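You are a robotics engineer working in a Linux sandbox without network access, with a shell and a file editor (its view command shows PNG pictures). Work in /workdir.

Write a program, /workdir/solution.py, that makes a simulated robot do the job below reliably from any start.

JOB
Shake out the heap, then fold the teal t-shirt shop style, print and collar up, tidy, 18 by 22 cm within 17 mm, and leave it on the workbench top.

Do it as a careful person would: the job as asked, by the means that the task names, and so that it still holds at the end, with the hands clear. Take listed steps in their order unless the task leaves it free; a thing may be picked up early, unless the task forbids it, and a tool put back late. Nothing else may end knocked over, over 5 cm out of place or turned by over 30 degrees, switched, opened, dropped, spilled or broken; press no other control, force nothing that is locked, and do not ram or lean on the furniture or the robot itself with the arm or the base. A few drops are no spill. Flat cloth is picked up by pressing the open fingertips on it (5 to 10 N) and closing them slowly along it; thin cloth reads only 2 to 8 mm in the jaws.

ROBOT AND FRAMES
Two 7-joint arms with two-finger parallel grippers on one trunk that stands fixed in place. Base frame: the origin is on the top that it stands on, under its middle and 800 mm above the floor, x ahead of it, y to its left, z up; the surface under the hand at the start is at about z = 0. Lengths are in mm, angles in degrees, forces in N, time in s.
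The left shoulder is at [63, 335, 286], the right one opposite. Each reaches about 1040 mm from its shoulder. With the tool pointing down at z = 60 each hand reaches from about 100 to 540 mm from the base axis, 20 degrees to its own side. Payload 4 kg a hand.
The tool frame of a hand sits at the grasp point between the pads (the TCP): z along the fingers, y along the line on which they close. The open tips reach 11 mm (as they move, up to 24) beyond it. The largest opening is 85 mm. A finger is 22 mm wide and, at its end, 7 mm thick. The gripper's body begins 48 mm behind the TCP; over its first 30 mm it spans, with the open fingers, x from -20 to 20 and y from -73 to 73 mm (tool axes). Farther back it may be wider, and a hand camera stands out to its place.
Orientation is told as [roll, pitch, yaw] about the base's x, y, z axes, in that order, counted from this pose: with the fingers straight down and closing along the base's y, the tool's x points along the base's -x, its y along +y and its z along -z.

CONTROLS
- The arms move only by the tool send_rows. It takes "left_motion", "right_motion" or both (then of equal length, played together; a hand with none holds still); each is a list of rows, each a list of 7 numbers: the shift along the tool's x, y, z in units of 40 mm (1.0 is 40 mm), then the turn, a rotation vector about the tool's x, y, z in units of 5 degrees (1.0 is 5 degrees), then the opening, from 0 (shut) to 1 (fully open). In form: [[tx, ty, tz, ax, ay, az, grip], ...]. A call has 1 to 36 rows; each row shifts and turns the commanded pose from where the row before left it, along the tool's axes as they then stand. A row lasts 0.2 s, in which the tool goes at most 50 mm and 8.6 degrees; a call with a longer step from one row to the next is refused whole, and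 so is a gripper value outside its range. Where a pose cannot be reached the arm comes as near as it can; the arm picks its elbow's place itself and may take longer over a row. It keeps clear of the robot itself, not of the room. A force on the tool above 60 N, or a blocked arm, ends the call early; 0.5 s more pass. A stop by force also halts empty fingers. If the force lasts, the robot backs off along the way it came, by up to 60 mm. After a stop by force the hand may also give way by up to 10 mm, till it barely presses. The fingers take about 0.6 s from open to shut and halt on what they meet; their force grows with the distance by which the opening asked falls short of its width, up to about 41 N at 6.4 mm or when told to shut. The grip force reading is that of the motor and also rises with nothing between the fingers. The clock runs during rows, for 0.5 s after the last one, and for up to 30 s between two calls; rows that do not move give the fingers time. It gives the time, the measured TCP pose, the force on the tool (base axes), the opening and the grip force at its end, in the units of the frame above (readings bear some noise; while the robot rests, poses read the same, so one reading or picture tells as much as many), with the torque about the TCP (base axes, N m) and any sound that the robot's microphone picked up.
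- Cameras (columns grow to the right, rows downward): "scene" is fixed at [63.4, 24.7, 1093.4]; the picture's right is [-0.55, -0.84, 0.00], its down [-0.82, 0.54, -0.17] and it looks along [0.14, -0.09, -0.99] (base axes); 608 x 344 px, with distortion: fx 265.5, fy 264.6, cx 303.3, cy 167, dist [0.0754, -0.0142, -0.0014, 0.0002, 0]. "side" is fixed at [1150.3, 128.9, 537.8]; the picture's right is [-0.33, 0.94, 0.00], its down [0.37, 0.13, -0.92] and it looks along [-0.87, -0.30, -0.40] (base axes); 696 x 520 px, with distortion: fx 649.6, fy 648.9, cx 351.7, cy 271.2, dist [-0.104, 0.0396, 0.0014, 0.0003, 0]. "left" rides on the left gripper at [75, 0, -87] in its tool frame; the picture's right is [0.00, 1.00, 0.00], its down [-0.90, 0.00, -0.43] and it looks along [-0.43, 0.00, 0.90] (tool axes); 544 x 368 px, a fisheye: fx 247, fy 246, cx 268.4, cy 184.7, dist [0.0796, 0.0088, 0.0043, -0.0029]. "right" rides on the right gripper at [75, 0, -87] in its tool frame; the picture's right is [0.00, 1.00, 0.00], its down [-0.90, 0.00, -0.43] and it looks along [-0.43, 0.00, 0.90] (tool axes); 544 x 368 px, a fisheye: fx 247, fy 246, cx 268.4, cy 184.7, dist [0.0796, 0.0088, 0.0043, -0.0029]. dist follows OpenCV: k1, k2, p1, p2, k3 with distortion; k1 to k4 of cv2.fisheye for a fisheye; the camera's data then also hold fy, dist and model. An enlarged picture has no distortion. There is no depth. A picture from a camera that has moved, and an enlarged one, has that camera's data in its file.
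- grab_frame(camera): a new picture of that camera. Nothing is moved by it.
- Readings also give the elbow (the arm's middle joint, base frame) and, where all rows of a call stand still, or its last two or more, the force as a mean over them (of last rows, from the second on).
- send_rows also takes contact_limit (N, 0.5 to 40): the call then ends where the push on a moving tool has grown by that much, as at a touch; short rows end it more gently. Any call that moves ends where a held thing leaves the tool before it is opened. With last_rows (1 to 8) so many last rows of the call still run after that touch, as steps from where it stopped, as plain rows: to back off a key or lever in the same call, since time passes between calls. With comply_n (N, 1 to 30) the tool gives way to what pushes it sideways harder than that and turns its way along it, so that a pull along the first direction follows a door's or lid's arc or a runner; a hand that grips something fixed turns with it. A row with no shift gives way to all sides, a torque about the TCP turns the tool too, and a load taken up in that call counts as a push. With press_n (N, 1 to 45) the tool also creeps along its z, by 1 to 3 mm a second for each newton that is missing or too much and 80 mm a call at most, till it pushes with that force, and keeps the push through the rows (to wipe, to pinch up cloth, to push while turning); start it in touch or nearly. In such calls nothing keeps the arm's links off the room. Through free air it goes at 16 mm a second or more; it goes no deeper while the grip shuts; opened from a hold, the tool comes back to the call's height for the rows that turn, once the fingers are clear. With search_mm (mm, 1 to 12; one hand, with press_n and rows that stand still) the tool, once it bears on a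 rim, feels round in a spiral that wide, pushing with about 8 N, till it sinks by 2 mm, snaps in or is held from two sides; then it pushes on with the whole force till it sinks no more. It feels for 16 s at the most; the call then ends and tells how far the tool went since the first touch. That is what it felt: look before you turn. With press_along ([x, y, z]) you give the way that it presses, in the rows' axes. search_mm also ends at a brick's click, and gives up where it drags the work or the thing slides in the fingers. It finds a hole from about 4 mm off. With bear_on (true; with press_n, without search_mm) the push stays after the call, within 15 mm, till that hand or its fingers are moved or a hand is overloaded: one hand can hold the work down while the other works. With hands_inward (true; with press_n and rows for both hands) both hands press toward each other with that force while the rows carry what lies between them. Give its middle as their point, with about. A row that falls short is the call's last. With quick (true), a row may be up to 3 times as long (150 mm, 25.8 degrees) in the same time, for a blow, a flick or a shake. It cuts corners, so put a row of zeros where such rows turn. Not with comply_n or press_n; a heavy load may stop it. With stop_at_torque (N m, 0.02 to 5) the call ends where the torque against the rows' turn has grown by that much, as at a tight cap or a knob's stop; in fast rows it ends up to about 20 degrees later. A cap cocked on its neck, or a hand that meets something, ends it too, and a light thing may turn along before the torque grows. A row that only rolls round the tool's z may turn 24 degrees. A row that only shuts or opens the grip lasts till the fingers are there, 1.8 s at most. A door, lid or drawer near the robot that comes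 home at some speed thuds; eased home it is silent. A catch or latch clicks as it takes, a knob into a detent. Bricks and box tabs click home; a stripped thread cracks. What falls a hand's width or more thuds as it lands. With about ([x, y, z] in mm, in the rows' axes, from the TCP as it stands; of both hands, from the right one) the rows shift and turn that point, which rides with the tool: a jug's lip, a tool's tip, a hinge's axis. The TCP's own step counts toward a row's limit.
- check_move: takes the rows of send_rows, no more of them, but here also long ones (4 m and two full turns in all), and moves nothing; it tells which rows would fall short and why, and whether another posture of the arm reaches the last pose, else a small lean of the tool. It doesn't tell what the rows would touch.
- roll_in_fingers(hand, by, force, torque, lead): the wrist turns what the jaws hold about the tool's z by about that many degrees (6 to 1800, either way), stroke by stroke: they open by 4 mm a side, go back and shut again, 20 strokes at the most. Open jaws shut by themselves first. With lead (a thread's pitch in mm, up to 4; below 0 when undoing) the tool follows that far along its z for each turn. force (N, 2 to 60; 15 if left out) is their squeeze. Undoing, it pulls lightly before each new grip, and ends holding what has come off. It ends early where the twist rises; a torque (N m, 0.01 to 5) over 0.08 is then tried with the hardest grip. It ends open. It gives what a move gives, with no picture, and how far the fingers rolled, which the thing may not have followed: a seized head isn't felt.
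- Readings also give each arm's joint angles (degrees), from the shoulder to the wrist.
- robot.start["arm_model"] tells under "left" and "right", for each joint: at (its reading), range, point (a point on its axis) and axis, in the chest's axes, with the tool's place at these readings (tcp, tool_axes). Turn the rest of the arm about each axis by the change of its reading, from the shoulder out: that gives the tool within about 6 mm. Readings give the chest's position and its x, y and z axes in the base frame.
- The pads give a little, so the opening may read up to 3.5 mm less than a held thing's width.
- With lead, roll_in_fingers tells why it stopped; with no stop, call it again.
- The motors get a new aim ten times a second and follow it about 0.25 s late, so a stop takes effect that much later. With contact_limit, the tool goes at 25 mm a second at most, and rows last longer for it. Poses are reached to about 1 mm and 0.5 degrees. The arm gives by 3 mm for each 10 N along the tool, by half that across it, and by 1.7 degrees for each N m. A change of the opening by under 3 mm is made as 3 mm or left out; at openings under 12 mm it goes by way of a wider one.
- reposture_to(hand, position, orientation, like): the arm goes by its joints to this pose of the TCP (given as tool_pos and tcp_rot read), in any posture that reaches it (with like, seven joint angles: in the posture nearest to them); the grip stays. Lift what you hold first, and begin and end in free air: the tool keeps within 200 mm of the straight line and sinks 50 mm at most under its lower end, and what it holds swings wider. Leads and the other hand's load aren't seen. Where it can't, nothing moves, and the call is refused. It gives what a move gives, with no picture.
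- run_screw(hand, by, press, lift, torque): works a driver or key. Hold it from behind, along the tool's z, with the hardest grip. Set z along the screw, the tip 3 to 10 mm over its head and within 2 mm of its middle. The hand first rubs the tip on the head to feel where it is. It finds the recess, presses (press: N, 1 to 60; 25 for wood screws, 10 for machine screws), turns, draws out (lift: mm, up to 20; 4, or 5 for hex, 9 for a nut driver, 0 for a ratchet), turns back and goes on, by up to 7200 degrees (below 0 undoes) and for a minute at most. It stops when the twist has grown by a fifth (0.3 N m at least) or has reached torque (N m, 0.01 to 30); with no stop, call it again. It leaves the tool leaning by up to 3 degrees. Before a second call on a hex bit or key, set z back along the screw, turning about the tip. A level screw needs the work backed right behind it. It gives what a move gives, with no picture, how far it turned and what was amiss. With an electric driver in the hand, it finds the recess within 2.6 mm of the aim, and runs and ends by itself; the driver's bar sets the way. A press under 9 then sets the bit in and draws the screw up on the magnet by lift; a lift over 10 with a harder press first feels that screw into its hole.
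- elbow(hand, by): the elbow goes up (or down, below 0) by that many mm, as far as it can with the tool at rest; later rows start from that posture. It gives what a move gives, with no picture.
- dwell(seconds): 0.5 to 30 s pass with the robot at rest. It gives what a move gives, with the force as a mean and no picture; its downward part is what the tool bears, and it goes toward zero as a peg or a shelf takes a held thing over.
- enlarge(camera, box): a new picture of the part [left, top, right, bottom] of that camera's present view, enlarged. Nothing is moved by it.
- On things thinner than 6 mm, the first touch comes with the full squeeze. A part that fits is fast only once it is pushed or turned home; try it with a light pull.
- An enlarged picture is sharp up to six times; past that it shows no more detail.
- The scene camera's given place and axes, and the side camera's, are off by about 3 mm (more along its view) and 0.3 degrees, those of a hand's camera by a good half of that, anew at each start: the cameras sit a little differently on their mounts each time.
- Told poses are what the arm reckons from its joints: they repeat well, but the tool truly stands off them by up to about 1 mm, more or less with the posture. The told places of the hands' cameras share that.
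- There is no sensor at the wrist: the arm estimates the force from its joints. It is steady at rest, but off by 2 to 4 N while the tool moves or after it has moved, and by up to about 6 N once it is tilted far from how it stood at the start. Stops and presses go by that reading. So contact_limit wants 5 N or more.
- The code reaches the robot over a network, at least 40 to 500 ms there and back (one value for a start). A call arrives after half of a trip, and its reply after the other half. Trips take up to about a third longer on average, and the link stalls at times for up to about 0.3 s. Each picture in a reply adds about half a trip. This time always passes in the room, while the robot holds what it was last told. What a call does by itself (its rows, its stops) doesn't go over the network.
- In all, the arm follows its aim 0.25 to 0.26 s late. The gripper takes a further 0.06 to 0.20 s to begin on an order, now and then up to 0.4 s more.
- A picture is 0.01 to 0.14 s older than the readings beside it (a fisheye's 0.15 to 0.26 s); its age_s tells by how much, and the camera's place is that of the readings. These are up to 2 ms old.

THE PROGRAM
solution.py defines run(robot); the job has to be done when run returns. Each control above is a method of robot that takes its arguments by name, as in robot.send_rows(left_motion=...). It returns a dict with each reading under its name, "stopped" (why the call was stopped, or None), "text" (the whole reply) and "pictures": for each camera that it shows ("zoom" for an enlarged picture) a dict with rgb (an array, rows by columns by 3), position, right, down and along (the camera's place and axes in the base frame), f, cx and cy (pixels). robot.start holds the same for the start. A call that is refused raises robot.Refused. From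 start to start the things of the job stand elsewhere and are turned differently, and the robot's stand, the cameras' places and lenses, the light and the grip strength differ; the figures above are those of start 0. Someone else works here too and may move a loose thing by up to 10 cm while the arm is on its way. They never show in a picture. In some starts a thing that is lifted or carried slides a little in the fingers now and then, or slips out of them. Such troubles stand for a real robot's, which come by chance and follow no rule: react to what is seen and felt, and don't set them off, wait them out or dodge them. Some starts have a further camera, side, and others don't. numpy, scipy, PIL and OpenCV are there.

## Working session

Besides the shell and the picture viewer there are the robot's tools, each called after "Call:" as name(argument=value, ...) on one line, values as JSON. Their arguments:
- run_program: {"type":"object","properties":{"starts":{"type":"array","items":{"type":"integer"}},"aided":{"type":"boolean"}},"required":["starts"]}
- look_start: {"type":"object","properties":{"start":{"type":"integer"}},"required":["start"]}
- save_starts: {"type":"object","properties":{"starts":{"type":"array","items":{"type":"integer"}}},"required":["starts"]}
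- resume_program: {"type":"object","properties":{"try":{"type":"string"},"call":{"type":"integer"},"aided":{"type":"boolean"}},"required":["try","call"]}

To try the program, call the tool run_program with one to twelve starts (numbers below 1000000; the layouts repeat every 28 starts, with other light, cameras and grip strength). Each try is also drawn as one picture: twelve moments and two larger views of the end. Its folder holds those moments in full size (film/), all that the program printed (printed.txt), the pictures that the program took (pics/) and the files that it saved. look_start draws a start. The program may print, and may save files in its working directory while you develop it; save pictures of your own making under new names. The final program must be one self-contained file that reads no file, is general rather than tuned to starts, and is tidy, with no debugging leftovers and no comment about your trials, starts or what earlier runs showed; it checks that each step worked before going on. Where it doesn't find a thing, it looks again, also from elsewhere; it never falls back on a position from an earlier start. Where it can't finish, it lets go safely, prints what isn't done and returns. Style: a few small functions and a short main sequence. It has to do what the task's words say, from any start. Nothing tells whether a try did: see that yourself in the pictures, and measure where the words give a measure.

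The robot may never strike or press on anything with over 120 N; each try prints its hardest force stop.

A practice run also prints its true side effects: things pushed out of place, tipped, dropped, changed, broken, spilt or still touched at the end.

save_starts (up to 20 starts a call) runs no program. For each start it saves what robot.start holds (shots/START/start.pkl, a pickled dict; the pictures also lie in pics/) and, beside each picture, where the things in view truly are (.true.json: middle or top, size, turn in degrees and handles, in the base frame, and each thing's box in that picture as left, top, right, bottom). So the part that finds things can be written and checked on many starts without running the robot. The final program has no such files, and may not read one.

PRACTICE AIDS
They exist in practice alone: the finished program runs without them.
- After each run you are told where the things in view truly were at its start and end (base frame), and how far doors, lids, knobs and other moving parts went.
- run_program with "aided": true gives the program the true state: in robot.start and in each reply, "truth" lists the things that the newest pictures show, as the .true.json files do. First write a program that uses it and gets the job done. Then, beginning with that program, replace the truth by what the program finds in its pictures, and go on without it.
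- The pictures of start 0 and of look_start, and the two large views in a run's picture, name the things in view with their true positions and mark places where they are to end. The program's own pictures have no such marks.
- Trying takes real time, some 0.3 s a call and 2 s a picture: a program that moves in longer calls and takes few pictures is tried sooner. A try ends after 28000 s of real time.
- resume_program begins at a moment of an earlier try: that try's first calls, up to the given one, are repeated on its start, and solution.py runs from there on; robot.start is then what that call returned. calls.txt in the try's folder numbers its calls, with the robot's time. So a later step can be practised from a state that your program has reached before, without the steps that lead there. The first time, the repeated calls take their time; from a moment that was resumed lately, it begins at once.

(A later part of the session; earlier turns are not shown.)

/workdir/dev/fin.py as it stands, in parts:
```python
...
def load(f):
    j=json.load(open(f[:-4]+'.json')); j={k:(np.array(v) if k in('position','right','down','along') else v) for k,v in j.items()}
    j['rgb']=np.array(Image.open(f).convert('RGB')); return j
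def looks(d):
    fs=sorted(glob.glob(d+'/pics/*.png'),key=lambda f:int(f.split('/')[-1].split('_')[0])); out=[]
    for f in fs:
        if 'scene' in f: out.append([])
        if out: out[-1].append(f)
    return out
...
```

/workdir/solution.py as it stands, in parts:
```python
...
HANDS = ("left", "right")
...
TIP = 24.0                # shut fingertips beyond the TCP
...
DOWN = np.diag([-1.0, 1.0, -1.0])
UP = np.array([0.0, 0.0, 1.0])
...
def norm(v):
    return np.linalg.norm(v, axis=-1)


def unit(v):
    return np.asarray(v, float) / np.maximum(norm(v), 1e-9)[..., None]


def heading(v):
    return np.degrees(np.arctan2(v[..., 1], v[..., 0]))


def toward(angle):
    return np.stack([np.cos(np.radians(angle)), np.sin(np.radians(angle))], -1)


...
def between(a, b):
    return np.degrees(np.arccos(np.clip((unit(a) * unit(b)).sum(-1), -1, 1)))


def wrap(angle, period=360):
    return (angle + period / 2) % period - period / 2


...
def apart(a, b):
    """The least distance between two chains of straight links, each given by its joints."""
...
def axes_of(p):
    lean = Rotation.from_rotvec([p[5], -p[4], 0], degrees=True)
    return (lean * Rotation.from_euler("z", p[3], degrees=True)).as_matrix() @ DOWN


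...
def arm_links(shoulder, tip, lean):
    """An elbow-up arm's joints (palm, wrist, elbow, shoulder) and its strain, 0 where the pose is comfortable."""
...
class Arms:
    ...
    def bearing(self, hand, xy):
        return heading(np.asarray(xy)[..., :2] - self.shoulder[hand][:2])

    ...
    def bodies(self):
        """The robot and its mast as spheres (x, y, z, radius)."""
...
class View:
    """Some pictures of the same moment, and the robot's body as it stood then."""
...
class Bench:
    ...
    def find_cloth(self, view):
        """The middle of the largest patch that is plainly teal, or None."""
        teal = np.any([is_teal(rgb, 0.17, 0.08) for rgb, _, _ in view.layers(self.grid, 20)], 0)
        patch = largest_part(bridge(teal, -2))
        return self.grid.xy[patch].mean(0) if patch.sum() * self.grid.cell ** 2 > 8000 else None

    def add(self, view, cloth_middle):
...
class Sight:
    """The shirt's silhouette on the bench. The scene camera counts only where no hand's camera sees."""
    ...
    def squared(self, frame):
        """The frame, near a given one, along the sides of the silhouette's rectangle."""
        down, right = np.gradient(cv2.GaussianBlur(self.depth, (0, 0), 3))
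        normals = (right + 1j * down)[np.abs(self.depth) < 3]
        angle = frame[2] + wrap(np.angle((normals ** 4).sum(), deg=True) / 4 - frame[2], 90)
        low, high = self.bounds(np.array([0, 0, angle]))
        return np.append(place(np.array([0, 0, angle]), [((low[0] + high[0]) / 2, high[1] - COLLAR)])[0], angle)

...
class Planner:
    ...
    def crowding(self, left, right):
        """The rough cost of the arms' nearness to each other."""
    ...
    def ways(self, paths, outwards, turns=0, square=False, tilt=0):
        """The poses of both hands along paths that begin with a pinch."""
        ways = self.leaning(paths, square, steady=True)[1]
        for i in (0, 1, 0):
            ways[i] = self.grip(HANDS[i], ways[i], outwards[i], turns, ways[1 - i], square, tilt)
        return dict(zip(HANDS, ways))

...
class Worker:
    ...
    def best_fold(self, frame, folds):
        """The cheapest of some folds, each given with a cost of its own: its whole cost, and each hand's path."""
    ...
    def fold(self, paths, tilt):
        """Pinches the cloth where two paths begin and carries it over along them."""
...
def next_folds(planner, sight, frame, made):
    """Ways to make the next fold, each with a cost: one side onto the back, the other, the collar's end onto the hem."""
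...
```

```bash
cd /workdir && for f in $(grep -l "REFUSED" runs/01[4-8]_start*/log.txt); do echo == $f; grep -B3 -A10 "REFUSED" $f | cut -c1-200 | grep -v "^PLAN"; done | head -130; cat dev/t43.py; cat dev/mock.py
```

```text
== runs/014_start13/log.txt
NOTE #83 t=231.0 grip left cost 11 swivel 0 lean -3.5
NOTE #83 t=231.0 grip right cost 2 swivel 0 lean 14.0
NOTE #83 t=231.0 grip left cost 11 swivel 0 lean -3.5
REFUSED reposture_to left [  58. -178.  174.] it found no way there; nothing moved
#84 reposture_to t=241.1 real=932 hand=right position=[392, -330, 354] like=[0, 7, 0, 91, 0, 87, 0]
     r p=[392.3, -330.0, 353.9] r=[0, -5, 180] F=[1.4, 0.3, -0.2] w=84.7 g=0.0 q=[-2, 7, -2, 91, 0, 88, 0]
#85 reposture_to t=246.8 real=939 hand=left position=[58, -178, 174] like=[91, 32, 0, 89, 0, 56, -22]
     l p=[58.3, -178.1, 174.3] r=[0, 4, 111] F=[-0.6, -1.3, 1.1] w=85.1 g=0.0 q=[90, 32, -2, 89, 3, 56, -24]
REFUSED reposture_to right [ 237. -431.  173.] it found no way there; nothing moved
#86 send_rows t=248.1 real=943 right_motion=3
     r p=[357.6, -368.6, 308.4] r=[-1, -8, 163] F=[-0.3, 0.2, -0.6] w=84.7 g=0.0 q=[0, 6, 11, 101, -3, 82, -5]
#87 send_rows t=249.3 real=944 right_motion=3
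     r p=[320.0, -398.4, 264.0] r=[-2, -10, 146] F=[0.8, 0.2, 0.2] w=84.7 g=0.1 q=[-6, 4, 16, 112, -6, 74, -11]
#88 send_rows t=250.5 real=946 right_motion=3
     r p=[279.2, -419.5, 218.1] r=[-1, -13, 128] F=[0.5, 1.4, -1.7] w=84.7 g=0.1 q=[-4, 6, 29, 121, -8, 66, -15]
#89 send_rows t=251.9 real=947 right_motion=3
     r p=[236.9, -431.4, 173.5] r=[0, -14, 112] F=[0.4, 0.7, -0.1] w=84.7 g=0.1 q=[-2, 8, 43, 131, -13, 57, -15]
#90 send_rows t=253.8 real=952 left_motion=6 right_motion=6
     l p=[58.5, -178.1, 41.0] r=[0, 3, 111] F=[-2.1, 0.6, 0.9] w=44.5 g=0.1 q=[91, 44, 0, 97, 3, 37, -24]
== runs/014_start8/log.txt
NOTE #47 t=144.0 grip left cost 14 swivel -10 lean 0.0
#48 reposture_to t=160.5 real=521 hand=left position=[258, 702, 174] like=[-62, 24, 0, 103, 0, 53, -87]
     l p=[258.0, 701.2, 173.7] r=[0, 0, -31] F=[1.0, 0.6, -2.0] w=85.2 g=0.0 q=[-60, 24, 3, 103, -2, 54, -85]
REFUSED reposture_to right [192. 270. 174.] it found no way there; nothing moved
#49 send_rows t=161.8 real=523 right_motion=2
     r p=[282.8, 256.0, 381.0] r=[4, 29, -69] F=[1.1, -1.7, 2.7] w=85.2 g=0.2 q=[52, 29, -14, 63, -12, 67, 50]
#50 send_rows t=162.9 real=524 right_motion=2
     r p=[251.4, 262.2, 312.5] r=[5, 22, -58] F=[1.6, 0.4, 1.4] w=85.2 g=0.0 q=[57, 33, -14, 65, -8, 66, 56]
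#51 send_rows t=164.2 real=525 right_motion=2
     r p=[222.2, 266.3, 242.5] r=[3, 15, -49] F=[1.2, -0.5, 0.7] w=85.2 g=0.1 q=[61, 39, -14, 66, -3, 66, 60]
#52 send_rows t=165.3 real=526 right_motion=2
     r p=[192.2, 271.2, 174.4] r=[0, 11, -38] F=[2.6, 0.3, 2.1] w=85.2 g=0.7 q=[65, 46, -16, 65, 2, 66, 65]
#53 send_rows t=167.4 real=532 left_motion=6 right_motion=6
     l p=[258.7, 702.4, 42.2] r=[0, 0, -31] F=[1.8, -0.6, -0.9] w=44.5 g=0.0 q=[-61, 38, 2, 111, -2, 32, -85]
== runs/015_start25/log.txt
NOTE #231 t=777.0 grip left cost 16 swivel 10 lean 3.5
#232 reposture_to t=787.0 real=3197 hand=left position=[45, 595, 174] like=[-93, 8, 0, 126, 0, 49, 2]
     l p=[45.0, 595.8, 173.8] r=[0, -4, -89] F=[0.3, -0.4, 2.3] w=85.0 g=0.1 q=[-89, 8, 5, 126, -1, 49, 3]
REFUSED reposture_to right [201. 345. 174.] it found no way there; nothing moved
#233 send_rows t=788.3 real=3199 right_motion=2
     r p=[271.5, 271.3, 381.2] r=[4, 23, -48] F=[-0.3, -1.9, 1.2] w=85.3 g=0.0 q=[55, 39, -16, 43, -9, 86, 65]
#234 send_rows t=789.6 real=3200 right_motion=2
     r p=[251.0, 297.3, 313.9] r=[6, 17, -37] F=[-0.6, -2.7, 1.6] w=85.3 g=0.0 q=[60, 44, -16, 44, -3, 83, 72]
#235 send_rows t=790.9 real=3202 right_motion=2
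     r p=[225.8, 321.4, 242.9] r=[5, 12, -26] F=[-0.6, -2.2, 0.5] w=85.3 g=0.1 q=[65, 51, -16, 42, 2, 81, 79]
#236 send_rows t=792.0 real=3203 right_motion=2
     r p=[208.2, 338.1, 193.0] r=[4, 8, -18] F=[-0.3, -1.2, 0.8] w=85.3 g=0.0 q=[69, 57, -16, 37, 6, 82, 84]
     right hand out of reach, approached as far as the arm can: row 2 (row 2: the arm would meet the other arm; short by 22.0 mm and 4.0 degrees)
#237 send_rows t=795.8 real=3208 left_motion=7 right_motion=7
== runs/016_start56/log.txt
NOTE #110 t=347.1 grip left cost 411 swivel 50 lean -21.0
NOTE #110 t=347.1 grip right cost 0 swivel 0 lean 17.5
NOTE #110 t=347.1 grip left cost 175 swivel 30 lean -24.5
REFUSED reposture_to right [ 459. -363.  173.] it found no way there; nothing moved
#111 reposture_to t=352.3 real=1642 hand=left position=[274, 76, 354] like=[50, 7, 0, 91, 0, 87, 0]
     l p=[273.4, 76.0, 354.4] r=[0, -5, 130] F=[-0.9, -2.0, 1.4] w=85.0 g=0.3 q=[52, 6, 3, 91, 0, 87, 1]
#112 reposture_to t=357.9 real=1649 hand=right position=[459, -363, 173] like=[0, 32, 0, 92, 0, 73, 22]
     r p=[458.9, -362.9, 172.5] r=[0, -18, -158] F=[1.2, -1.4, -0.6] w=84.7 g=0.1 q=[2, 32, 3, 92, 5, 72, 20]
#113 reposture_to t=362.3 real=1655 hand=left position=[332, -405, 171] like=[61, 63, 0, 33, 0, 68, 68]
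     l p=[332.5, -405.0, 170.8] r=[-7, 28, 50] F=[-0.7, 0.7, 1.4] w=85.0 g=0.1 q=[57, 64, -15, 33, -10, 67, 69]
#114 send_rows t=365.1 real=1667 left_motion=6 right_motion=6
     l p=[333.2, -407.2, 39.2] r=[0, 25, 52] F=[-1.3, 0.0, 1.0] w=44.8 g=0.1 q=[60, 81, -11, 16, -12, 74, 70]
     r p=[458.6, -363.7, 41.0] r=[0, -18, -158] F=[1.2, -0.9, 0.6] w=44.1 g=0.0 q=[3, 44, 4, 98, 4, 54, 19]
#115 send_rows t=366.6 real=1680 left_motion=7 contact_limit=6 STOP=stopped in row 4 (left hand): the force on the tool changed by as much as was asked; the commanded p
== runs/016_start58/log.txt
NOTE #147 t=443.9 grip left cost 15 swivel 10 lean 31.5
#148 reposture_to t=452.0 real=1740 hand=left position=[479, 346, 170] like=[4, 45, 0, 74, 0, 92, 17]
     l p=[479.7, 345.6, 170.1] r=[0, -32, 159] F=[0.5, -0.8, -0.8] w=84.8 g=0.1 q=[6, 45, 4, 74, 6, 92, 17]
REFUSED reposture_to right [369. 396. 171.] it found no way there; nothing moved
#149 send_rows t=453.4 real=1742 right_motion=3
     r p=[299.8, 210.0, 381.8] r=[0, 22, -103] F=[-0.3, 1.3, -0.6] w=84.8 g=0.1 q=[59, 23, -7, 67, -2, 68, 13]
#150 send_rows t=454.6 real=1744 right_motion=3
     r p=[324.8, 270.8, 311.8] r=[2, 23, -85] F=[-0.7, 0.4, -0.7] w=84.8 g=0.2 q=[56, 34, -10, 63, -5, 62, 33]
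#151 send_rows t=456.8 real=1747 right_motion=3
     r p=[347.0, 333.3, 240.6] r=[4, 26, -68] F=[-1.5, 0.8, -0.9] w=84.8 g=0.1 q=[46, 51, -34, 52, 11, 60, 44]
#152 send_rows t=459.2 real=1750 right_motion=3
     r p=[369.7, 396.3, 171.9] r=[10, 29, -49] F=[-1.0, 1.1, 0.4] w=84.8 g=0.0 q=[46, 72, -63, 32, 38, 69, 59]
#153 send_rows t=461.0 real=1753 left_motion=7 right_motion=7
     l p=[478.9, 345.6, 64.1] r=[0, -32, 159] F=[0.9, -1.7, 0.4] w=44.8 g=0.1 q=[6, 53, 4, 79, 6, 78, 15]
== runs/016_start64/log.txt
     left hand out of reach, approached as far as the arm can: row 7 (row 7: the arm would meet the other arm; short by 29.0 mm and 0.0 degrees)
#158 send_rows t=562.6 real=2486 right_motion=8
     r p=[337.1, -167.3, 221.8] r=[0, -3, -162] F=[-0.5, -0.6, 0.3] w=44.4 g=0.0 q=[30, 10, 1, 113, -1, 60, -10]
REFUSED reposture_to left [342. 204. 451.] it found no way there; nothing moved
#159 reposture_to t=565.1 real=2490 hand=right position=[387, -272, 354] like=[10, 7, 0, 91, 0, 87, 0]
     r p=[387.0, -271.8, 353.9] r=[0, -5, -170] F=[0.7, 0.4, -0.3] w=44.4 g=0.1 q=[13, 6, 4, 91, 0, 87, 1]
#160 reposture_to t=569.4 real=2495 hand=left position=[342, 204, 451] like=[-1, 6, 0, 81, 0, 107, 121]
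     l p=[341.5, 204.1, 450.9] r=[0, 29, 60] F=[-1.5, 0.3, -1.7] w=44.4 g=0.2 q=[-20, 7, -22, 80, -24, 106, 114]
#161 reposture_to t=576.0 real=2503 hand=right position=[353, -129, 452] like=[19, 12, 0, 70, 0, 108, 121]
     r p=[352.5, -129.5, 452.0] r=[0, 22, -40] F=[0.3, -0.3, 1.6] w=44.4 g=0.2 q=[7, 13, -16, 70, -16, 108, 114]
#162 send_rows t=577.4 real=2505 left_motion=1 right_motion=1
     l p=[342.1, 203.4, 451.1] r=[0, 29, 60] F=[-0.8, 2.2, -2.8] w=85.2 g=0.2 q=[-19, 7, -22, 80, -24, 106, 113]
     r p=[352.6, -129.6, 452.4] r=[0, 22, -40] F=[0.1, -0.2, 1.6] w=85.2 g=0.1 q=[7, 13, -16, 69, -16, 108, 114]
#163 grab_frame t=None real=2506 camera=scene
== runs/017_start116/log.txt
NOTE #153 t=478.5 grip left cost 23 swivel -10 lean -10.5
#154 reposture_to t=496.8 real=1902 hand=right position=[251, -426, 174] like=[-33, 6, 0, 130, 0, 54, -25]
     r p=[251.2, -425.2, 174.0] r=[0, -10, 122] F=[-0.3, 2.8, 0.1] w=85.2 g=0.0 q=[-35, 6, -2, 130, -5, 54, -21]
REFUSED reposture_to left [  72. -199.  174.] it found no way there; nothing moved
#155 send_rows t=498.6 real=1903 left_motion=3
     l p=[330.4, 38.1, 381.9] r=[3, 23, 73] F=[-1.0, 0.0, -1.0] w=85.2 g=0.0 q=[11, 9, -21, 88, -20, 81, 78]
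#156 send_rows t=500.0 real=1905 left_motion=3
     l p=[273.5, -56.6, 312.7] r=[4, 18, 87] F=[-0.5, 2.6, -0.3] w=85.2 g=0.1 q=[32, 12, -22, 95, -11, 63, 44]
#157 send_rows t=501.6 real=1906 left_motion=4
     l p=[185.2, -137.5, 244.3] r=[3, 13, 99] F=[-0.9, 0.4, -0.8] w=85.2 g=0.0 q=[57, 20, -20, 97, 4, 51, 4]
#158 send_rows t=503.5 real=1908 left_motion=4
     l p=[77.2, -195.8, 176.9] r=[0, 11, 111] F=[0.0, 0.0, -1.7] w=85.2 g=0.1 q=[82, 30, -12, 93, 14, 48, -32]
     left hand out of reach, approached as far as the arm can: row 4 (row 4: the arm would meet the other arm; short by 8.0 mm and 1.0 degrees)
#159 send_rows t=506.2 real=1916 left_motion=6 right_motion=6
== runs/017_start137/log.txt
NOTE #95 t=314.2 grip left cost 14 swivel 0 lean 14.0
#96 reposture_to t=323.9 real=1125 hand=left position=[82, 130, 173] like=[81, 8, 0, 129, 0, 57, -8]
     l p=[82.7, 129.3, 172.9] r=[0, -14, 108] F=[-0.3, -2.6, 2.5] w=85.3 g=0.1 q=[78, 8, -3, 128, -2, 57, -7]
REFUSED reposture_to right [ 102. -156.  173.] it found no way there; nothing moved
#97 send_rows t=325.1 real=1127 right_motion=3
     r p=[335.2, -91.4, 382.6] r=[-1, 12, -63] F=[0.0, 0.7, 0.9] w=85.3 g=0.2 q=[15, 7, -18, 86, -9, 87, 84]
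#98 send_rows t=326.3 real=1129 right_motion=3
     r p=[245.8, -87.8, 314.7] r=[-9, -2, -66] F=[-1.1, 1.6, 0.4] w=85.3 g=0.1 q=[28, 8, -25, 98, 0, 83, 61]
#99 send_rows t=327.4 real=1130 right_motion=3
     r p=[164.7, -109.8, 242.7] r=[-7, -13, -69] F=[-0.5, 0.7, 0.6] w=85.3 g=0.1 q=[41, 8, -31, 114, 7, 74, 36]
#100 send_rows t=328.7 real=1132 right_motion=3
     r p=[103.1, -156.8, 173.5] r=[0, -18, -72] F=[-1.8, 1.5, 1.4] w=85.3 g=0.0 q=[54, 10, -36, 130, 13, 60, 9]
#101 send_rows t=330.5 real=1137 left_motion=6 right_motion=6
     l p=[81.8, 130.0, 40.6] r=[0, -14, 108] F=[-1.9, -1.6, 0.9] w=43.7 g=0.1 q=[78, 30, -4, 138, -1, 25, -8]
# replan the step after some sights of real runs: RUN:sight index ...
from t34 import *
exec(open('/workdir/dev/main.py').read())
import t34
def note(t,*a):
    if t.startswith(('option','fold cost','chosen')): print('   ',t[:130])
t34.note=note
def state(run,i):
    fs=sorted(glob.glob(f'/workdir/runs/{run}/sight*.pkl')); i%=len(fs); text,pictures,mid,frame,truth,n=pickle.load(open(fs[i],'rb')); v=View([],None); v.pictures=pictures
    W=replay(run,3); W.planner.fold_places(); sites=W.planner.sites
    W=replay(run,3+len({pickle.load(open(f,'rb'))[5] for f in fs[:i+1]})-1); W.planner.sites=sites
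    return W,Sight(v,mid),frame
if __name__=='__main__':
    ims=[]; np.set_printoptions(precision=0,suppress=True)
    for a in sys.argv[1:]:
        run,i=a.split(':'); W,s,f=state(run,int(i)); got=[]; print(a)
        W.lay=lambda c,p,fr,st=False: got.append(fr); W.shake_out=lambda *a:None
        r='ready' if lies_ready(W,s,f) else open_further(W,s,f,[]); print('  ->',r,got); ims+=show(W,[f]+got)
    montage(ims,'/workdir/v/a.png',4,425)
from tools import *
import time
src=open(os.environ.get('SRC','solution.py')).read(); exec(src)
def bench_frame(s):
    T=[t for f in glob.glob(f'/workdir/shots/{s}/pics/*.true.json') for t in json.load(open(f))['things']]
    b=[t for t in T if t['name']=='workbench top'][0]; sh=[t for t in T if 'shirt' in t['name']][0]
    o=np.array(b['top'][:2]); U=toward(b['yaw'])
    if (np.array(sh['centre'][:2])-o)@U>0: U=-U
    return o,U,across(U),sh
class Mock:
    class Refused(Exception): pass
    def __init__(s,n,stand=None):
        s.start=pickle.load(open(f'/workdir/shots/{n}/start.pkl','rb')); s.o,s.U,s.V,sh=bench_frame(n)
        if stand:
            heap=np.array([-550.,-220]); s.U=toward(-stand[2]); s.V=across(s.U); s.o=-stand[0]*s.U-stand[1]*s.V; sh['centre'][:2]=s.o+heap[0]*s.U+heap[1]*s.V
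        s.a=Arms(s); s.st={h:list(s.a.tool(h)) for h in HANDS}; s.w={h:85. for h in HANDS}; s.t=0; s.j7={h:s.start[h+'_joint angles'][6] for h in HANDS}
        s.cloth=np.array(sh['centre'][:2])+np.array([r*toward(a) for a,r in zip(range(0,360,40),(90,95,100,90,125,90,100,95,110))]); s.print=None
        s.tex=np.full((500,1000,3),70,np.uint8); R=lambda u0,v0,u1,v1,c:cv2.rectangle(s.tex,s.px(u0,v0),s.px(u1,v1),c,-1)
        R(-980,-362,980,220,(200,190,170))
        R(-1000,222,1000,480,(150,150,150))
        for v in range(222,480,24): R(-1000,v,1000,v+10,(40,40,40))
        for b in ((-745,-65,-660,10),(-770,90,-685,160),(-980,-90,-800,220),(45,90,160,230),(525,15,980,170),(550,-90,980,-35)): R(*b,(60,60,120))
        for p,r in ((s.a.shoulder['left'],50),(s.a.shoulder['right'],50),(np.zeros(2),55)): cv2.circle(s.tex,s.q(p),int(r/2),(120,120,130),-1)
        s.trace=[]; s.worst=0; s.start['truth']=[sh]
        if stand: s.start['pictures']={c:s.grab_frame(c)['pictures'][c] for c in ('scene',*HANDS)}
    def px(s,u,v): return (int(u/2+500),int(250-v/2))
    def q(s,p): d=np.asarray(p)[:2]-s.o; return s.px(d@s.U,d@s.V)
    def read(s,stopped=None):
        r={'time_s':round(s.t,1),'stopped':stopped,'text':''}
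        for h,(p,A) in s.st.items():
            tip=p+TIP*A[:,2]; lean=unit(A[:2,2])*between(A[:,2],-UP); L,st=arm_links(s.a.shoulder[h],tip,lean); e=L[2]
            up=Rotation.from_rotvec([-lean[1],lean[0],0],degrees=True).as_matrix()@A
            j=s.a.wrist_sign[h]*(s.a.bearing(h,p)+180-heading(-up[:,0])); s.j7[h]+=wrap(j-s.j7[h])
            if st>15 or abs(s.j7[h])>172: s.say.add(f'{h[0]} strain {st:.0f} j7 {s.j7[h]:.0f} z {tip[2]:.0f}')
            r.update({h+'_tool_pos':p.round(1).tolist(),h+'_tcp_rot':Rotation.from_matrix(A@DOWN).as_euler('xyz',degrees=True).tolist(),h+'_gripper_width':max(s.w[h],3),h+'_grip_force':0,h+'_force':[0,0,0],h+'_elbow':e.tolist(),h+'_joint angles':[0]*6+[s.j7[h]]})
        return r
    say=set()
    def clash(s):
        L=[]; C=[]
        for h,(p,A) in s.st.items():
            tip=p+TIP*A[:,2]; l,st=arm_links(s.a.shoulder[h],tip,unit(A[:2,2])*between(A[:,2],-UP)); L.append(l); C.append(np.array([p+A@[0,0,-87],p+A@[80,0,-87]])); s.low['strain']=max(s.low.get('strain',0),st); lean=unit(A[:2,2])*between(A[:,2],-UP); lo,hi=s.a.yaw_range(h,l,lean); yaw=heading(-(Rotation.from_rotvec([-lean[1],lean[0],0],degrees=True).as_matrix()@A)[:,0]); s.low['j7']=max(s.low.get('j7',0),abs(wrap(yaw-(lo+hi)/2))+150-(hi-lo)/2)
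        for k,v in (('arm',apart(*L)),('mast',min(apart(l,MAST) for l in L)),('cam',min(apart(C[0],L[1]),apart(C[1],L[0]),apart(*C))),('post',min(apart(c,q) for c in C for q in (MAST,*[np.array([at(x,0),x]) for x in s.a.shoulder.values()])))): s.low[k]=min(s.low.get(k,999),v)
    low={}
    def send_rows(s,contact_limit=None,quick=False,press_n=None,**k):
        n=len(next(iter(k.values()))); assert n<=36; s.t+=0.7
        for i in range(n):
            s.t+=0.2
            for key,rows in k.items():
                h=key.split('_')[0]; r=np.array(rows[i]); p,A=s.st[h]; f=3 if quick else 1
                assert norm(r[:3])*40<=50*f and norm(r[3:6])*5<=8.6*f and 0<=r[6]<=1,(r,i,n)
                s.st[h]=[p+A@r[:3]*40,A@Rotation.from_rotvec(r[3:6]*5,degrees=True).as_matrix()]; s.w[h]=r[6]*85
                tip=s.st[h][0]+TIP*s.st[h][1][:,2]
                if s.w[h]<5 or press_n: s.trace.append((h,tip))
                if key==list(k)[-1]: s.clash()
                if contact_limit and (tip[2]<0 or (tip[2]>100 and i>3)): return s.read('touch')
        return s.read()
    def reposture_to(s,hand,position,orientation,like):
        s.st[hand]=[np.array(position),Rotation.from_euler('xyz',orientation,degrees=True).as_matrix()@DOWN]; s.j7[hand]=like[6]; s.t+=2; return s.read()
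    def elbow(s,**k): return s.read()
    def picture(s): 
        t=s.tex.copy(); cv2.fillPoly(t,[np.array([s.q(p) for p in s.cloth])],(30,100,100))
        t[s.px(0,-370)[1]:]=70
        if s.print is not None: cv2.circle(t,s.q(s.print),30,(220,220,200),-1)
        return t
    def enlarge(s,**k): return {}
    def grab_frame(s,camera):
        p=dict(s.start['pictures'][camera]); H,W=p['rgb'].shape[:2]
        if camera in HANDS:
            t,A=s.st[camera]; p.update(position=t+A@[75,0,-87],right=A@[0,1,0],down=A@unit([-.9,0,-.43]),along=A@unit([-.43,0,.9]))
        v,u=np.mgrid[:H,:W]; x,y=(u-p['cx'])/p['f'],(v-p['cy'])/p['f']; r=np.hypot(x,y)+1e-9
        if camera in HANDS:
            th=np.linspace(0,1.5,200); k=np.tan(np.interp(r,th*np.polyval([*p['dist'][::-1],1],th**2),th))/r; x,y=x*k,y*k
        else: p['dist']=[0]*5
        d=x[...,None]*p['right']+y[...,None]*p['down']+p['along']; P=np.array(p['position'])+d*((4-p['position'][2])/np.minimum(d[...,2],-1e-3))[...,None]
        D=P[...,:2]-s.o; p['rgb']=cv2.remap(s.picture(),(D@s.U/2+500).astype('f4'),(250-D@s.V/2).astype('f4'),cv2.INTER_LINEAR,borderValue=(70,70,70))
        return {'pictures':{camera:p}}
ims=[]; rng=np.random.default_rng(int(os.environ.get('SEED',0))); os.makedirs(f'/tmp/mock/{os.getpid()}',exist_ok=True); os.chdir(f'/tmp/mock/{os.getpid()}')
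def shot(M,text):
    im=M.picture()[...,::-1].copy()
    for h,p in M.trace: cv2.circle(im,M.q(p),2+int(p[2]/80),(0,0,255) if h=='left' else (255,0,0),1)
    M.trace=[]; im=im[110:460,120:820].copy(); cv2.putText(im,text,(5,35),0,1.2,(0,255,255),3); ims.append(im)
    print(' ',text,sorted(M.say)[:2],{k:round(float(v)) for k,v in M.low.items()}); M.say.clear(); M.low.clear()
for n in sys.argv[1:]:
    exec(src); M=Mock(int(n.split(':')[0]),eval(n.split(':')[1]) if ':' in n else None); last={}
    def hook(cls,name,after,before=None):
        f=getattr(cls,name)
        def g(*a,**k):
            if before: before(*a[1:],**k)
            r=f(*a,**k); after(r,*a[1:],**k); return r
        setattr(cls,name,g)
    hook(Planner,'strip',lambda r,*a:last.update(strip=r[1]))
    def tip(r,*a): M.print=None; M.cloth=place(last['strip'],[(0,12),(-25,-20),(-70,-250),(-70,-380),(0,-445),(70,-380),(70,-250),(25,-20)]); shot(M,f'{n} tip')
    hook(Worker,'shake_out',tip)
    def laid(r,spots,paths,frame,stretch=False,**k):
        grips=paths[:,-1,:2]; was=M.print is not None; M.print=None
        if stretch:
            P=np.clip(RIM,-999,[999,-100])+(0,120); M.cloth=place(frame,P)
            if int(os.environ.get('UP',0)): M.print=place(frame,np.array([[0.,-78]]))[0]
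        else:
            e=rng.uniform(-4,4); frame=np.append(place(frame,[(-7.5*e+rng.uniform(-6,6),rng.uniform(-6,8))])[0],frame[2]+e)
            M.cloth=place(frame,OUTLINE); last['lo'],last['hi']=np.array([-999.,-999]),np.array([999.,999]); last['frame']=frame
        shot(M,'lay')
    hook(Worker,'lay',laid)
    def folded(r,paths,tilt=0):
        if paths[0][1:,2].max()<20:
            d=paths[0][-1,:2]-paths[0][0,:2]; d-=SLACK*unit(d); last['frame'][:2]+=d; M.cloth=M.cloth+d; return shot(M,'drag')
        last['frame'][:2]+=paths[0][1,:2]-paths[0][0,:2]
        s,e=within(last['frame'],paths[0][[1,-1],:2])
        if abs(s[0]-e[0])>50: last['hi' if s[0]>0 else 'lo'][0]=(s[0]+e[0]-np.sign(s[0])*9)/2; M.cloth=place(last['frame'],np.clip(RIM,last['lo'],last['hi'])); shot(M,'side')
        else:
            shot(M,'top'); M.cloth=place(last['frame'],np.clip(RIM,last['lo'],[last['hi'][0],-200])); M.print=place(last['frame'],[(0,-280)])[0]
    hook(Worker,'fold',folded)
    t0=time.time(); k=len(ims); run(M); print(f'\n{n}: sim {M.t:.0f} cpu {time.time()-t0:.0f}')
    if os.environ.get('V'): print(''.join(l[:170].rstrip()+'\n' for l in open('log.txt') if l.startswith(('NOTE','PLAN')) and 'body' not in l and (os.environ['V']=='2' or ' grip ' not in l)))
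    ims=ims[:k+10]; ims+=[np.zeros_like(ims[0])]*(-len(ims)%5)
montage(ims,'/workdir/v/'+os.environ.get('OUT','a')+'.png',5,340)
```

```bash
cd /workdir && cat > dev/rp.py <<'EOF'
# rebuild a worker from a final-build run's pictures
import sys,pickle; sys.path.insert(0,'/workdir/dev')
from fin import *
from solution import *
from scipy.spatial.transform import Rotation
class Fake:
    class Refused(Exception): pass
    def __init__(s,n): s.start=pickle.load(open(f'/workdir/shots/{n%28}/start.pkl','rb'))
CAM=np.array([[0,1,0],unit([-.9,0,-.43]),unit([-.43,0,.9])]).T
def set_hand(arms,h,p):
    A=np.array([p['right'],p['down'],p['along']]).T@np.linalg.inv(CAM); A=Rotation.from_matrix(A).as_matrix(); tcp=p['position']-A@[75,0,-87]
    set_tool(arms,h,tcp,A)
def set_tool(arms,h,tcp,A):
    lean=unit(A[:2,2])*between(A[:,2],-UP); L,_=arm_links(arms.shoulder[h],tcp+TIP*A[:,2],lean)
    up=Rotation.from_rotvec([-lean[1],lean[0],0],degrees=True).as_matrix()@A
    arms.reading.update({h+'_tool_pos':tcp,h+'_tcp_rot':Rotation.from_matrix(A@DOWN).as_euler('xyz',degrees=True),h+'_elbow':L[2],
        h+'_joint angles':[0]*6+[arms.wrist_sign[h]*wrap(arms.bearing(h,tcp)+180-heading(-up[:,0]))]})
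def view(W,fs):
    fs=[f for f in fs if 'side' not in f]; ps=[load(f) for f in fs]
    for f,p in zip(fs,ps):
        for h in HANDS:
            if h in f: set_hand(W.arms,h,p)
    return View(ps,W.arms.bodies())
def state(run,upto):
    d='runs/'+run; L=looks(d); W=Worker(Fake(int(run.split('start')[1]))); out=[]
    if len(L[0])<3: L[0]=sorted(glob.glob(d+'/pics/000_*.png'))
    v=view(W,L[0]); W.cloth=W.bench.find_cloth(v)
    if W.cloth is not None: W.bench.add(v,W.cloth)
    for i in [2,1,*range(3,upto+1)]:
        v=view(W,L[i])
        if i!=1: s=Sight(v,W.bench.find_cloth(v)); W.cloth=s.middle
        W.bench.add(v,W.cloth)
    return W,s
def gaps(W,pl,pr):
    C=[];L=[]
    for h,p in zip(HANDS,(pl,pr)):
        A=axes_of(p); t=p[:3]-TIP*A[:,2]; L.append(arm_links(W.arms.shoulder[h],p[:3],p[4:6])[0]); C.append(np.array([t+A@[0,0,-87],t+A@[80,0,-87]]))
    return np.array([apart(*L),apart(C[0],L[1]),apart(C[1],L[0]),apart(*C)]).round()
if __name__=='__main__':
    np.set_printoptions(precision=0,suppress=True,linewidth=150)
    run,i=sys.argv[1].split(':'); W,s=state(run,int(i))
    f=s.squared(np.array([0,0,float(sys.argv[2])])); print('frame',f)
    cost,paths=W.best_fold(f,next_folds(W.planner,s,f,2)); print(cost)
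    def travel(goals,busy):
        now={h:W.arms.now(h) for h in HANDS}; print('now',now,'\ngoals',goals,gaps(W,*goals.values()))
        first,second=sorted(HANDS,key=lambda h:W.planner.crowding(*(goals[h][:3] if e==h else now[e][:3] for e in HANDS))); print('first',first)
        sh,ends=W.arms.shoulder[second][:2],np.array([now[second],goals[second]]); way=np.linspace(*ends,17)
        way[:,:2]=sh+np.linspace(*norm(ends[:,:2]-sh),17)[:,None]*toward(np.linspace(*W.arms.bearing(second,ends),17))
        for p in way: print(p,gaps(W,*[p if h==second else goals[h] for h in HANDS]))
        raise SystemExit
    W.travel=travel
    pinch=W.pinch
    def p2(ways,o):
        for a,b in zip(*ways.values()): print(a,b,gaps(W,a,b))
        pinch(ways,o)
    W.pinch=p2
    W.fold(paths,4)
EOF
ls shots | tr '\n' ' '; ls runs/019_start174/pics | head -12; python3 dev/rp.py 019_start174:23 -165; python3 dev/rp.py 019_start174:24 -165
```

```text
0 1 10 11 12 13 14 15 16 17 18 19 2 20 21 22 23 24 25 26 27 28 29 3 30 31 4 5 6 7 8 9 000_left.json
000_left.png
000_right.json
000_right.png
000_scene.json
000_scene.png
000_side.json
000_side.png
005_scene.json
005_scene.png
006_left.json
006_left.png
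frame [ 274. -218. -164.]
109.50229311462417
[ 204. -196.    0.   16.   -1.    4.    0.] [ 339. -178.    0.  196.   -1.    4.    0.] [132. 136. 136. 136.]
[ 204. -196.   14.   16.    4.  -14.    0.] [ 339. -178.   14.  196.  -20.    5.    0.] [177. 178. 180. 181.]
[ 198. -176.   73.   16.    4.  -14.    0.] [ 332. -155.   81.  196.  -20.    4.    0.] [176. 177. 180. 181.]
[ 183. -127.  125.   16.    4.  -14.    0.] [ 316. -101.  139.  196.  -21.    0.    0.] [175. 175. 179. 179.]
[163. -58. 155.  16.   0.  -0.   0.] [294. -24. 172. 196. -20.  -3.   0.] [169. 170. 173. 174.]
[142.  16. 158.  16.   0.  -0.   0.] [270.  58. 175. 196. -25.  13.   0.] [170. 170. 175. 175.]
[122.  82. 133.  16.   0.  -0.   0.] [248. 132. 146. 196. -26.  11.   0.] [172. 172. 176. 176.]
[109. 127.  84.  16.  -4.  15.   0.] [233. 183.  92. 196. -27.   9.   0.] [175. 176. 179. 180.]
[100. 158.  22.  16.  -3.  15.   0.] [223. 216.  22. 196. -27.   8.   0.] [177. 178. 181. 181.]
now {'left': array([322., 283., 381.,  60., -19., -34.,  85.]), 'right': array([297., -96., 430., 320., -16.,  14.,  85.])} 
goals {'left': array([ 210., -217.,  150.,   16.,   -1.,    4.,   44.]), 'right': array([ 345., -200.,  150.,  196.,   -1.,    4.,   44.])} [ 96. 115. 136. 136.]
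first right
[322. 283. 381.  60. -19. -34.  85.] [557. 514. 563. 549.]
[337. 260. 366.  57. -18. -32.  82.] [530. 486. 533. 518.]
[349. 235. 352.  55. -17. -29.  80.] [501. 457. 501. 485.]
[359. 207. 338.  52. -16. -27.  77.] [471. 425. 468. 451.]
[366. 178. 323.  49. -15. -25.  75.] [438. 392. 433. 415.]
[371. 148. 309.  46. -14. -22.  72.] [403. 357. 396. 379.]
[373. 116. 294.  44. -12. -20.  70.] [367. 321. 358. 343.]
[372.  82. 280.  41. -11. -18.  67.] [329. 285. 319. 306.]
[368.  48. 265.  38. -10. -15.  64.] [290. 248. 280. 270.]
[360.  14. 251.  35.  -9. -13.  62.] [250. 212. 242. 234.]
[349. -21. 237.  33.  -8. -10.  59.] [209. 178. 205. 199.]
[335. -56. 222.  30.  -7.  -8.  57.] [173. 150. 170. 167.]
[317. -90. 208.  27.  -6.  -6.  54.] [140. 127. 136. 137.]
[ 295. -124.  193.   24.   -5.   -3.   52.] [109. 102. 104. 108.]
[ 270. -157.  179.   22.   -3.   -1.   49.] [88. 89. 90. 92.]
[ 242. -188.  164.   19.   -2.    1.   47.] [ 73. 103. 103. 103.]
[ 210. -217.  150.   16.   -1.    4.   44.] [ 96. 115. 136. 136.]
frame [ 275. -219. -164.]
115.5654468838386
[ 340. -178.    0.  196.  -31.   -5.    0.] [ 205. -196.    0.  206.  -17.   -4.    0.] [157. 158.  88.  94.]
[ 340. -178.   14.  196.  -32.   -0.    0.] [ 205. -196.   14.  206.  -11.  -10.    0.] [164. 172. 103. 108.]
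[ 333. -155.   81.  196.  -32.   -1.    0.] [ 198. -175.   72.  206.  -10.  -11.    0.] [165. 172. 103. 110.]
[ 317. -101.  138.  196.  -32.   -1.    0.] [ 184. -127.  124.  206.    0.    0.    0.] [187. 193. 114. 120.]
[295. -25. 172. 196. -32.  -3.   0.] [164. -59. 155. 206.   0.   0.   0.] [187. 193. 111. 117.]
[271.  58. 174. 196. -31.  -5.   0.] [143.  15. 157. 206.   0.   0.   0.] [187. 193. 110. 115.]
[249. 132. 146. 196. -31.  -8.   0.] [123.  81. 132. 206.   0.   0.   0.] [188. 193. 109. 114.]
[234. 182.  92. 196. -30. -12.   0.] [110. 127.  84. 206.   0.   0.   0.] [187. 194. 110. 115.]
[225. 215.  22. 196. -28. -14.   0.] [101. 157.  22. 206.   0.   0.   0.] [167. 195. 112. 116.]
now {'left': array([339., 187., 431.,  60., -14., -25.,  85.]), 'right': array([ 349., -130.,  430.,  320.,  -17.,   14.,   85.])} 
goals {'left': array([ 346., -199.,  150.,  196.,  -31.,   -5.,   44.]), 'right': array([ 214., -216.,  150.,  206.,  -17.,   -4.,   44.])} [154. 155.  85.  91.]
first right
[339. 187. 431.  60. -14. -25.  85.] [429. 381. 496. 482.]
[349. 168. 413.  69. -16. -24.  82.] [408. 352. 471. 451.]
[358. 148. 396.  77. -17. -23.  80.] [387. 325. 445. 421.]
[366. 127. 378.  86. -18. -22.  77.] [366. 302. 418. 392.]
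[373. 105. 361.  94. -19. -20.  75.] [346. 283. 391. 363.]
[378.  82. 343. 103. -20. -19.  72.] [326. 268. 363. 337.]
[383.  59. 326. 111. -21. -18.  70.] [306. 258. 335. 313.]
[386.  35. 308. 120. -22. -16.  67.] [288. 253. 307. 290.]
[387.  10. 290. 128. -23. -15.  64.] [269. 251. 278. 269.]
[387. -15. 273. 137. -24. -14.  62.] [250. 249. 250. 250.]
[386. -41. 255. 145. -25. -13.  59.] [233. 235. 221. 228.]
[383. -67. 238. 154. -26. -11.  57.] [216. 218. 193. 201.]
[379. -93. 220. 162. -27. -10.  54.] [201. 202. 165. 174.]
[ 373. -119.  203.  171.  -28.   -9.   52.] [187. 187. 138. 147.]
[ 365. -146.  185.  179.  -29.   -8.   49.] [174. 174. 114. 123.]
[ 356. -173.  168.  188.  -30.   -6.   47.] [163. 163.  95. 103.]
[ 346. -199.  150.  196.  -31.   -5.   44.] [154. 155.  85.  91.]
```

```bash
cd /workdir; cat dev/t50.py; python3 dev/t50.py 018; python3 dev/t50.py 017
```

```text
# top folds: pinch widths/forces and the result
from sights import *
for run in sys.argv[1:]:
  for d in sorted(glob.glob(f'runs/{run}_start*')):
    L=[]; f=open(d+'/log.pkl','rb')
    try:
        while 1:
            n,k,r=pickle.load(f); r.pop('pictures',None); L.append((n,k,r))
    except EOFError: pass
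    prev=None
    for f in sorted(glob.glob(f'{d}/sight*.pkl')):
        t=pickle.load(open(f,'rb')); text,n=t[0],t[5]
        if 'made 3' in text and prev and 'made 2' in prev[0]:
            seg=[(i,L[i]) for i in range(prev[1],n) if L[i][0]=='send_rows' and 'left_motion' in L[i][1] and 'right_motion' in L[i][1] and L[i][1]['left_motion'][-1][6]==0]
            s,v,text,frame,truth,n=sight_of(f); dd=np.ptp(s.bounds(frame),axis=0)
            w=lambda r:f"{r['left_gripper_width']:.1f}/{r['right_gripper_width']:.1f}"
            g=lambda r:f"{r['left_grip_force']:2.0f}/{r['right_grip_force']:2.0f}"
            if not seg: continue
            a,b=seg[0][1][2],seg[-1][1][2]
            sep=lambda r:norm(np.subtract(r['left_tool_pos'],r['right_tool_pos']))
            print(f"{d[5:8]} {d[14:]:>3} {prev[0][5:16]} -> {dd.round()} f{s.area/dd.prod():.2f} s{s.collar_slant(frame):2.0f} | w {w(a)} g {g(a)} Fz {a['left_force'][2]:.0f}/{a['right_force'][2]:.0f} -> {w(b)} g {g(b)} Fz {b['left_force'][2]:.0f}/{b['right_force'][2]:.0f} sep {sep(a):.0f} calls {len(seg)}")
        prev=text,n
018 140 [183. 433.] -> [184. 228.] f0.93 s 7 | w 2.7/5.7 g 44/ 8 Fz 8/11 -> 2.7/3.4 g 44/43 Fz 2/2 sep 148 calls 4
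018 142 [172. 439.] -> [187. 217.] f0.91 s 1 | w 6.5/1.7 g 10/29 Fz 8/8 -> 4.8/1.7 g 30/30 Fz 2/0 sep 143 calls 4
018 143 [175. 433.] -> [191. 221.] f0.86 s 6 | w 5.2/6.0 g  7/ 9 Fz 6/7 -> 4.8/3.6 g  6/30 Fz 3/0 sep 150 calls 4
018 144 [176. 438.] -> [174. 224.] f0.92 s 7 | w 3.4/6.1 g 30/ 5 Fz 5/8 -> 3.4/3.0 g 30/30 Fz 3/2 sep 145 calls 3
018 145 [182. 433.] -> [187. 227.] f0.87 s13 | w 6.4/6.4 g  3/ 5 Fz 9/8 -> 3.2/3.5 g 26/26 Fz 2/1 sep 146 calls 4
018 145 [182. 432.] -> [182. 224.] f0.90 s 7 | w 3.2/6.1 g 27/ 4 Fz 8/7 -> 3.2/3.2 g 27/27 Fz 0/1 sep 154 calls 4
018 146 [174. 429.] -> [177. 222.] f0.88 s 3 | w 5.3/5.9 g  7/ 4 Fz 5/13 -> 5.0/3.6 g  5/38 Fz -1/-0 sep 133 calls 3
018 147 [169. 444.] -> [173. 220.] f0.90 s13 | w 5.5/4.8 g  6/ 3 Fz 5/11 -> 5.5/2.1 g  5/29 Fz 3/3 sep 146 calls 4
018 147 [175. 432.] -> [175. 222.] f0.92 s 5 | w 2.3/6.4 g 28/ 6 Fz 10/10 -> 2.3/5.5 g 29/ 4 Fz 4/0 sep 149 calls 4
018 149 [182. 430.] -> [181. 222.] f0.92 s 9 | w 5.6/6.4 g  6/ 7 Fz 8/13 -> 3.2/3.2 g 44/44 Fz 2/3 sep 137 calls 3
018 150 [181. 426.] -> [184. 226.] f0.93 s 6 | w 7.2/7.7 g  4/ 3 Fz 8/7 -> 3.6/3.6 g 24/20 Fz -0/4 sep 156 calls 3
018 151 [171. 436.] -> [176. 217.] f0.93 s 8 | w 5.6/2.6 g  6/30 Fz 4/8 -> 3.3/2.6 g 29/30 Fz 1/2 sep 150 calls 3
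018 156 [180. 432.] -> [178. 211.] f0.93 s 0 | w 5.3/5.9 g  6/ 8 Fz 7/6 -> 4.4/3.5 g  4/27 Fz 0/3 sep 145 calls 4
018 157 [183. 429.] -> [187. 222.] f0.89 s 8 | w 6.8/6.0 g  7/ 8 Fz 6/7 -> 6.0/4.0 g  5/28 Fz 2/1 sep 134 calls 3
017 114 [175. 433.] -> [174. 218.] f0.94 s 1 | w 2.8/6.0 g 22/ 3 Fz 5/7 -> 2.8/2.8 g 22/24 Fz 0/2 sep 155 calls 4
017 115 [186. 437.] -> [194. 218.] f0.92 s 1 | w 5.2/5.6 g  6/ 6 Fz 4/8 -> 2.3/3.2 g 34/34 Fz -2/3 sep 149 calls 4
017 115 [178. 439.] -> [195. 220.] f0.83 s21 | w 2.0/3.6 g 34/33 Fz 6/7 -> 1.6/3.2 g 34/34 Fz 0/3 sep 144 calls 4
017 116 [183. 432.] -> [189. 225.] f0.88 s 7 | w 7.6/7.2 g  3/ 5 Fz 5/8 -> 3.1/6.0 g 19/ 3 Fz -1/1 sep 144 calls 5
017 117 [172. 440.] -> [174. 219.] f0.93 s 4 | w 6.8/3.2 g  2/23 Fz 6/5 -> 2.8/3.2 g 23/23 Fz 1/-0 sep 151 calls 4
017 118 [182. 435.] -> [182. 218.] f0.87 s 5 | w 3.6/4.4 g  4/10 Fz 2/9 -> 2.0/4.0 g 44/ 8 Fz 0/2 sep 133 calls 3
017 120 [182. 436.] -> [177. 225.] f0.92 s 2 | w 5.5/3.5 g  4/38 Fz 2/9 -> 3.5/3.2 g 38/38 Fz 1/-1 sep 138 calls 3
017 121 [193. 434.] -> [204. 214.] f0.88 s 5 | w 5.3/5.3 g  8/ 8 Fz 2/7 -> 4.7/2.5 g  7/36 Fz 1/1 sep 144 calls 3
017 121 [176. 429.] -> [208. 234.] f0.77 s16 | w 5.9/4.7 g  8/ 8 Fz 6/5 -> 3.7/4.3 g 36/ 6 Fz 1/-1 sep 145 calls 4
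017 126 [184. 432.] -> [182. 213.] f0.93 s12 | w 2.0/6.8 g 24/ 6 Fz 3/7 -> 1.6/3.6 g 24/23 Fz 1/2 sep 150 calls 4
017 126 [173. 429.] -> [177. 210.] f0.91 s 4 | w 4.8/6.0 g  3/ 4 Fz 5/8 -> 0.0/3.2 g 20/23 Fz -1/1 sep 146 calls 5
017 128 [182. 434.] -> [183. 229.] f0.92 s 5 | w 2.0/6.0 g 28/ 4 Fz 3/4 -> 2.0/3.6 g 28/31 Fz -1/-1 sep 154 calls 4
017 129 [184. 427.] -> [193. 216.] f0.90 s 2 | w 2.0/6.0 g 29/ 4 Fz 2/9 -> 2.0/3.2 g 29/29 Fz -1/1 sep 136 calls 4
017 133 [179. 427.] -> [182. 219.] f0.91 s11 | w 5.5/5.5 g  6/ 4 Fz 6/8 -> 5.3/5.3 g  5/ 3 Fz 3/0 sep 138 calls 3
017 137 [182. 423.] -> [179. 207.] f0.90 s 3 | w 3.6/2.1 g 20/20 Fz 4/7 -> 3.1/2.1 g 20/20 Fz 2/2 sep 142 calls 3
```

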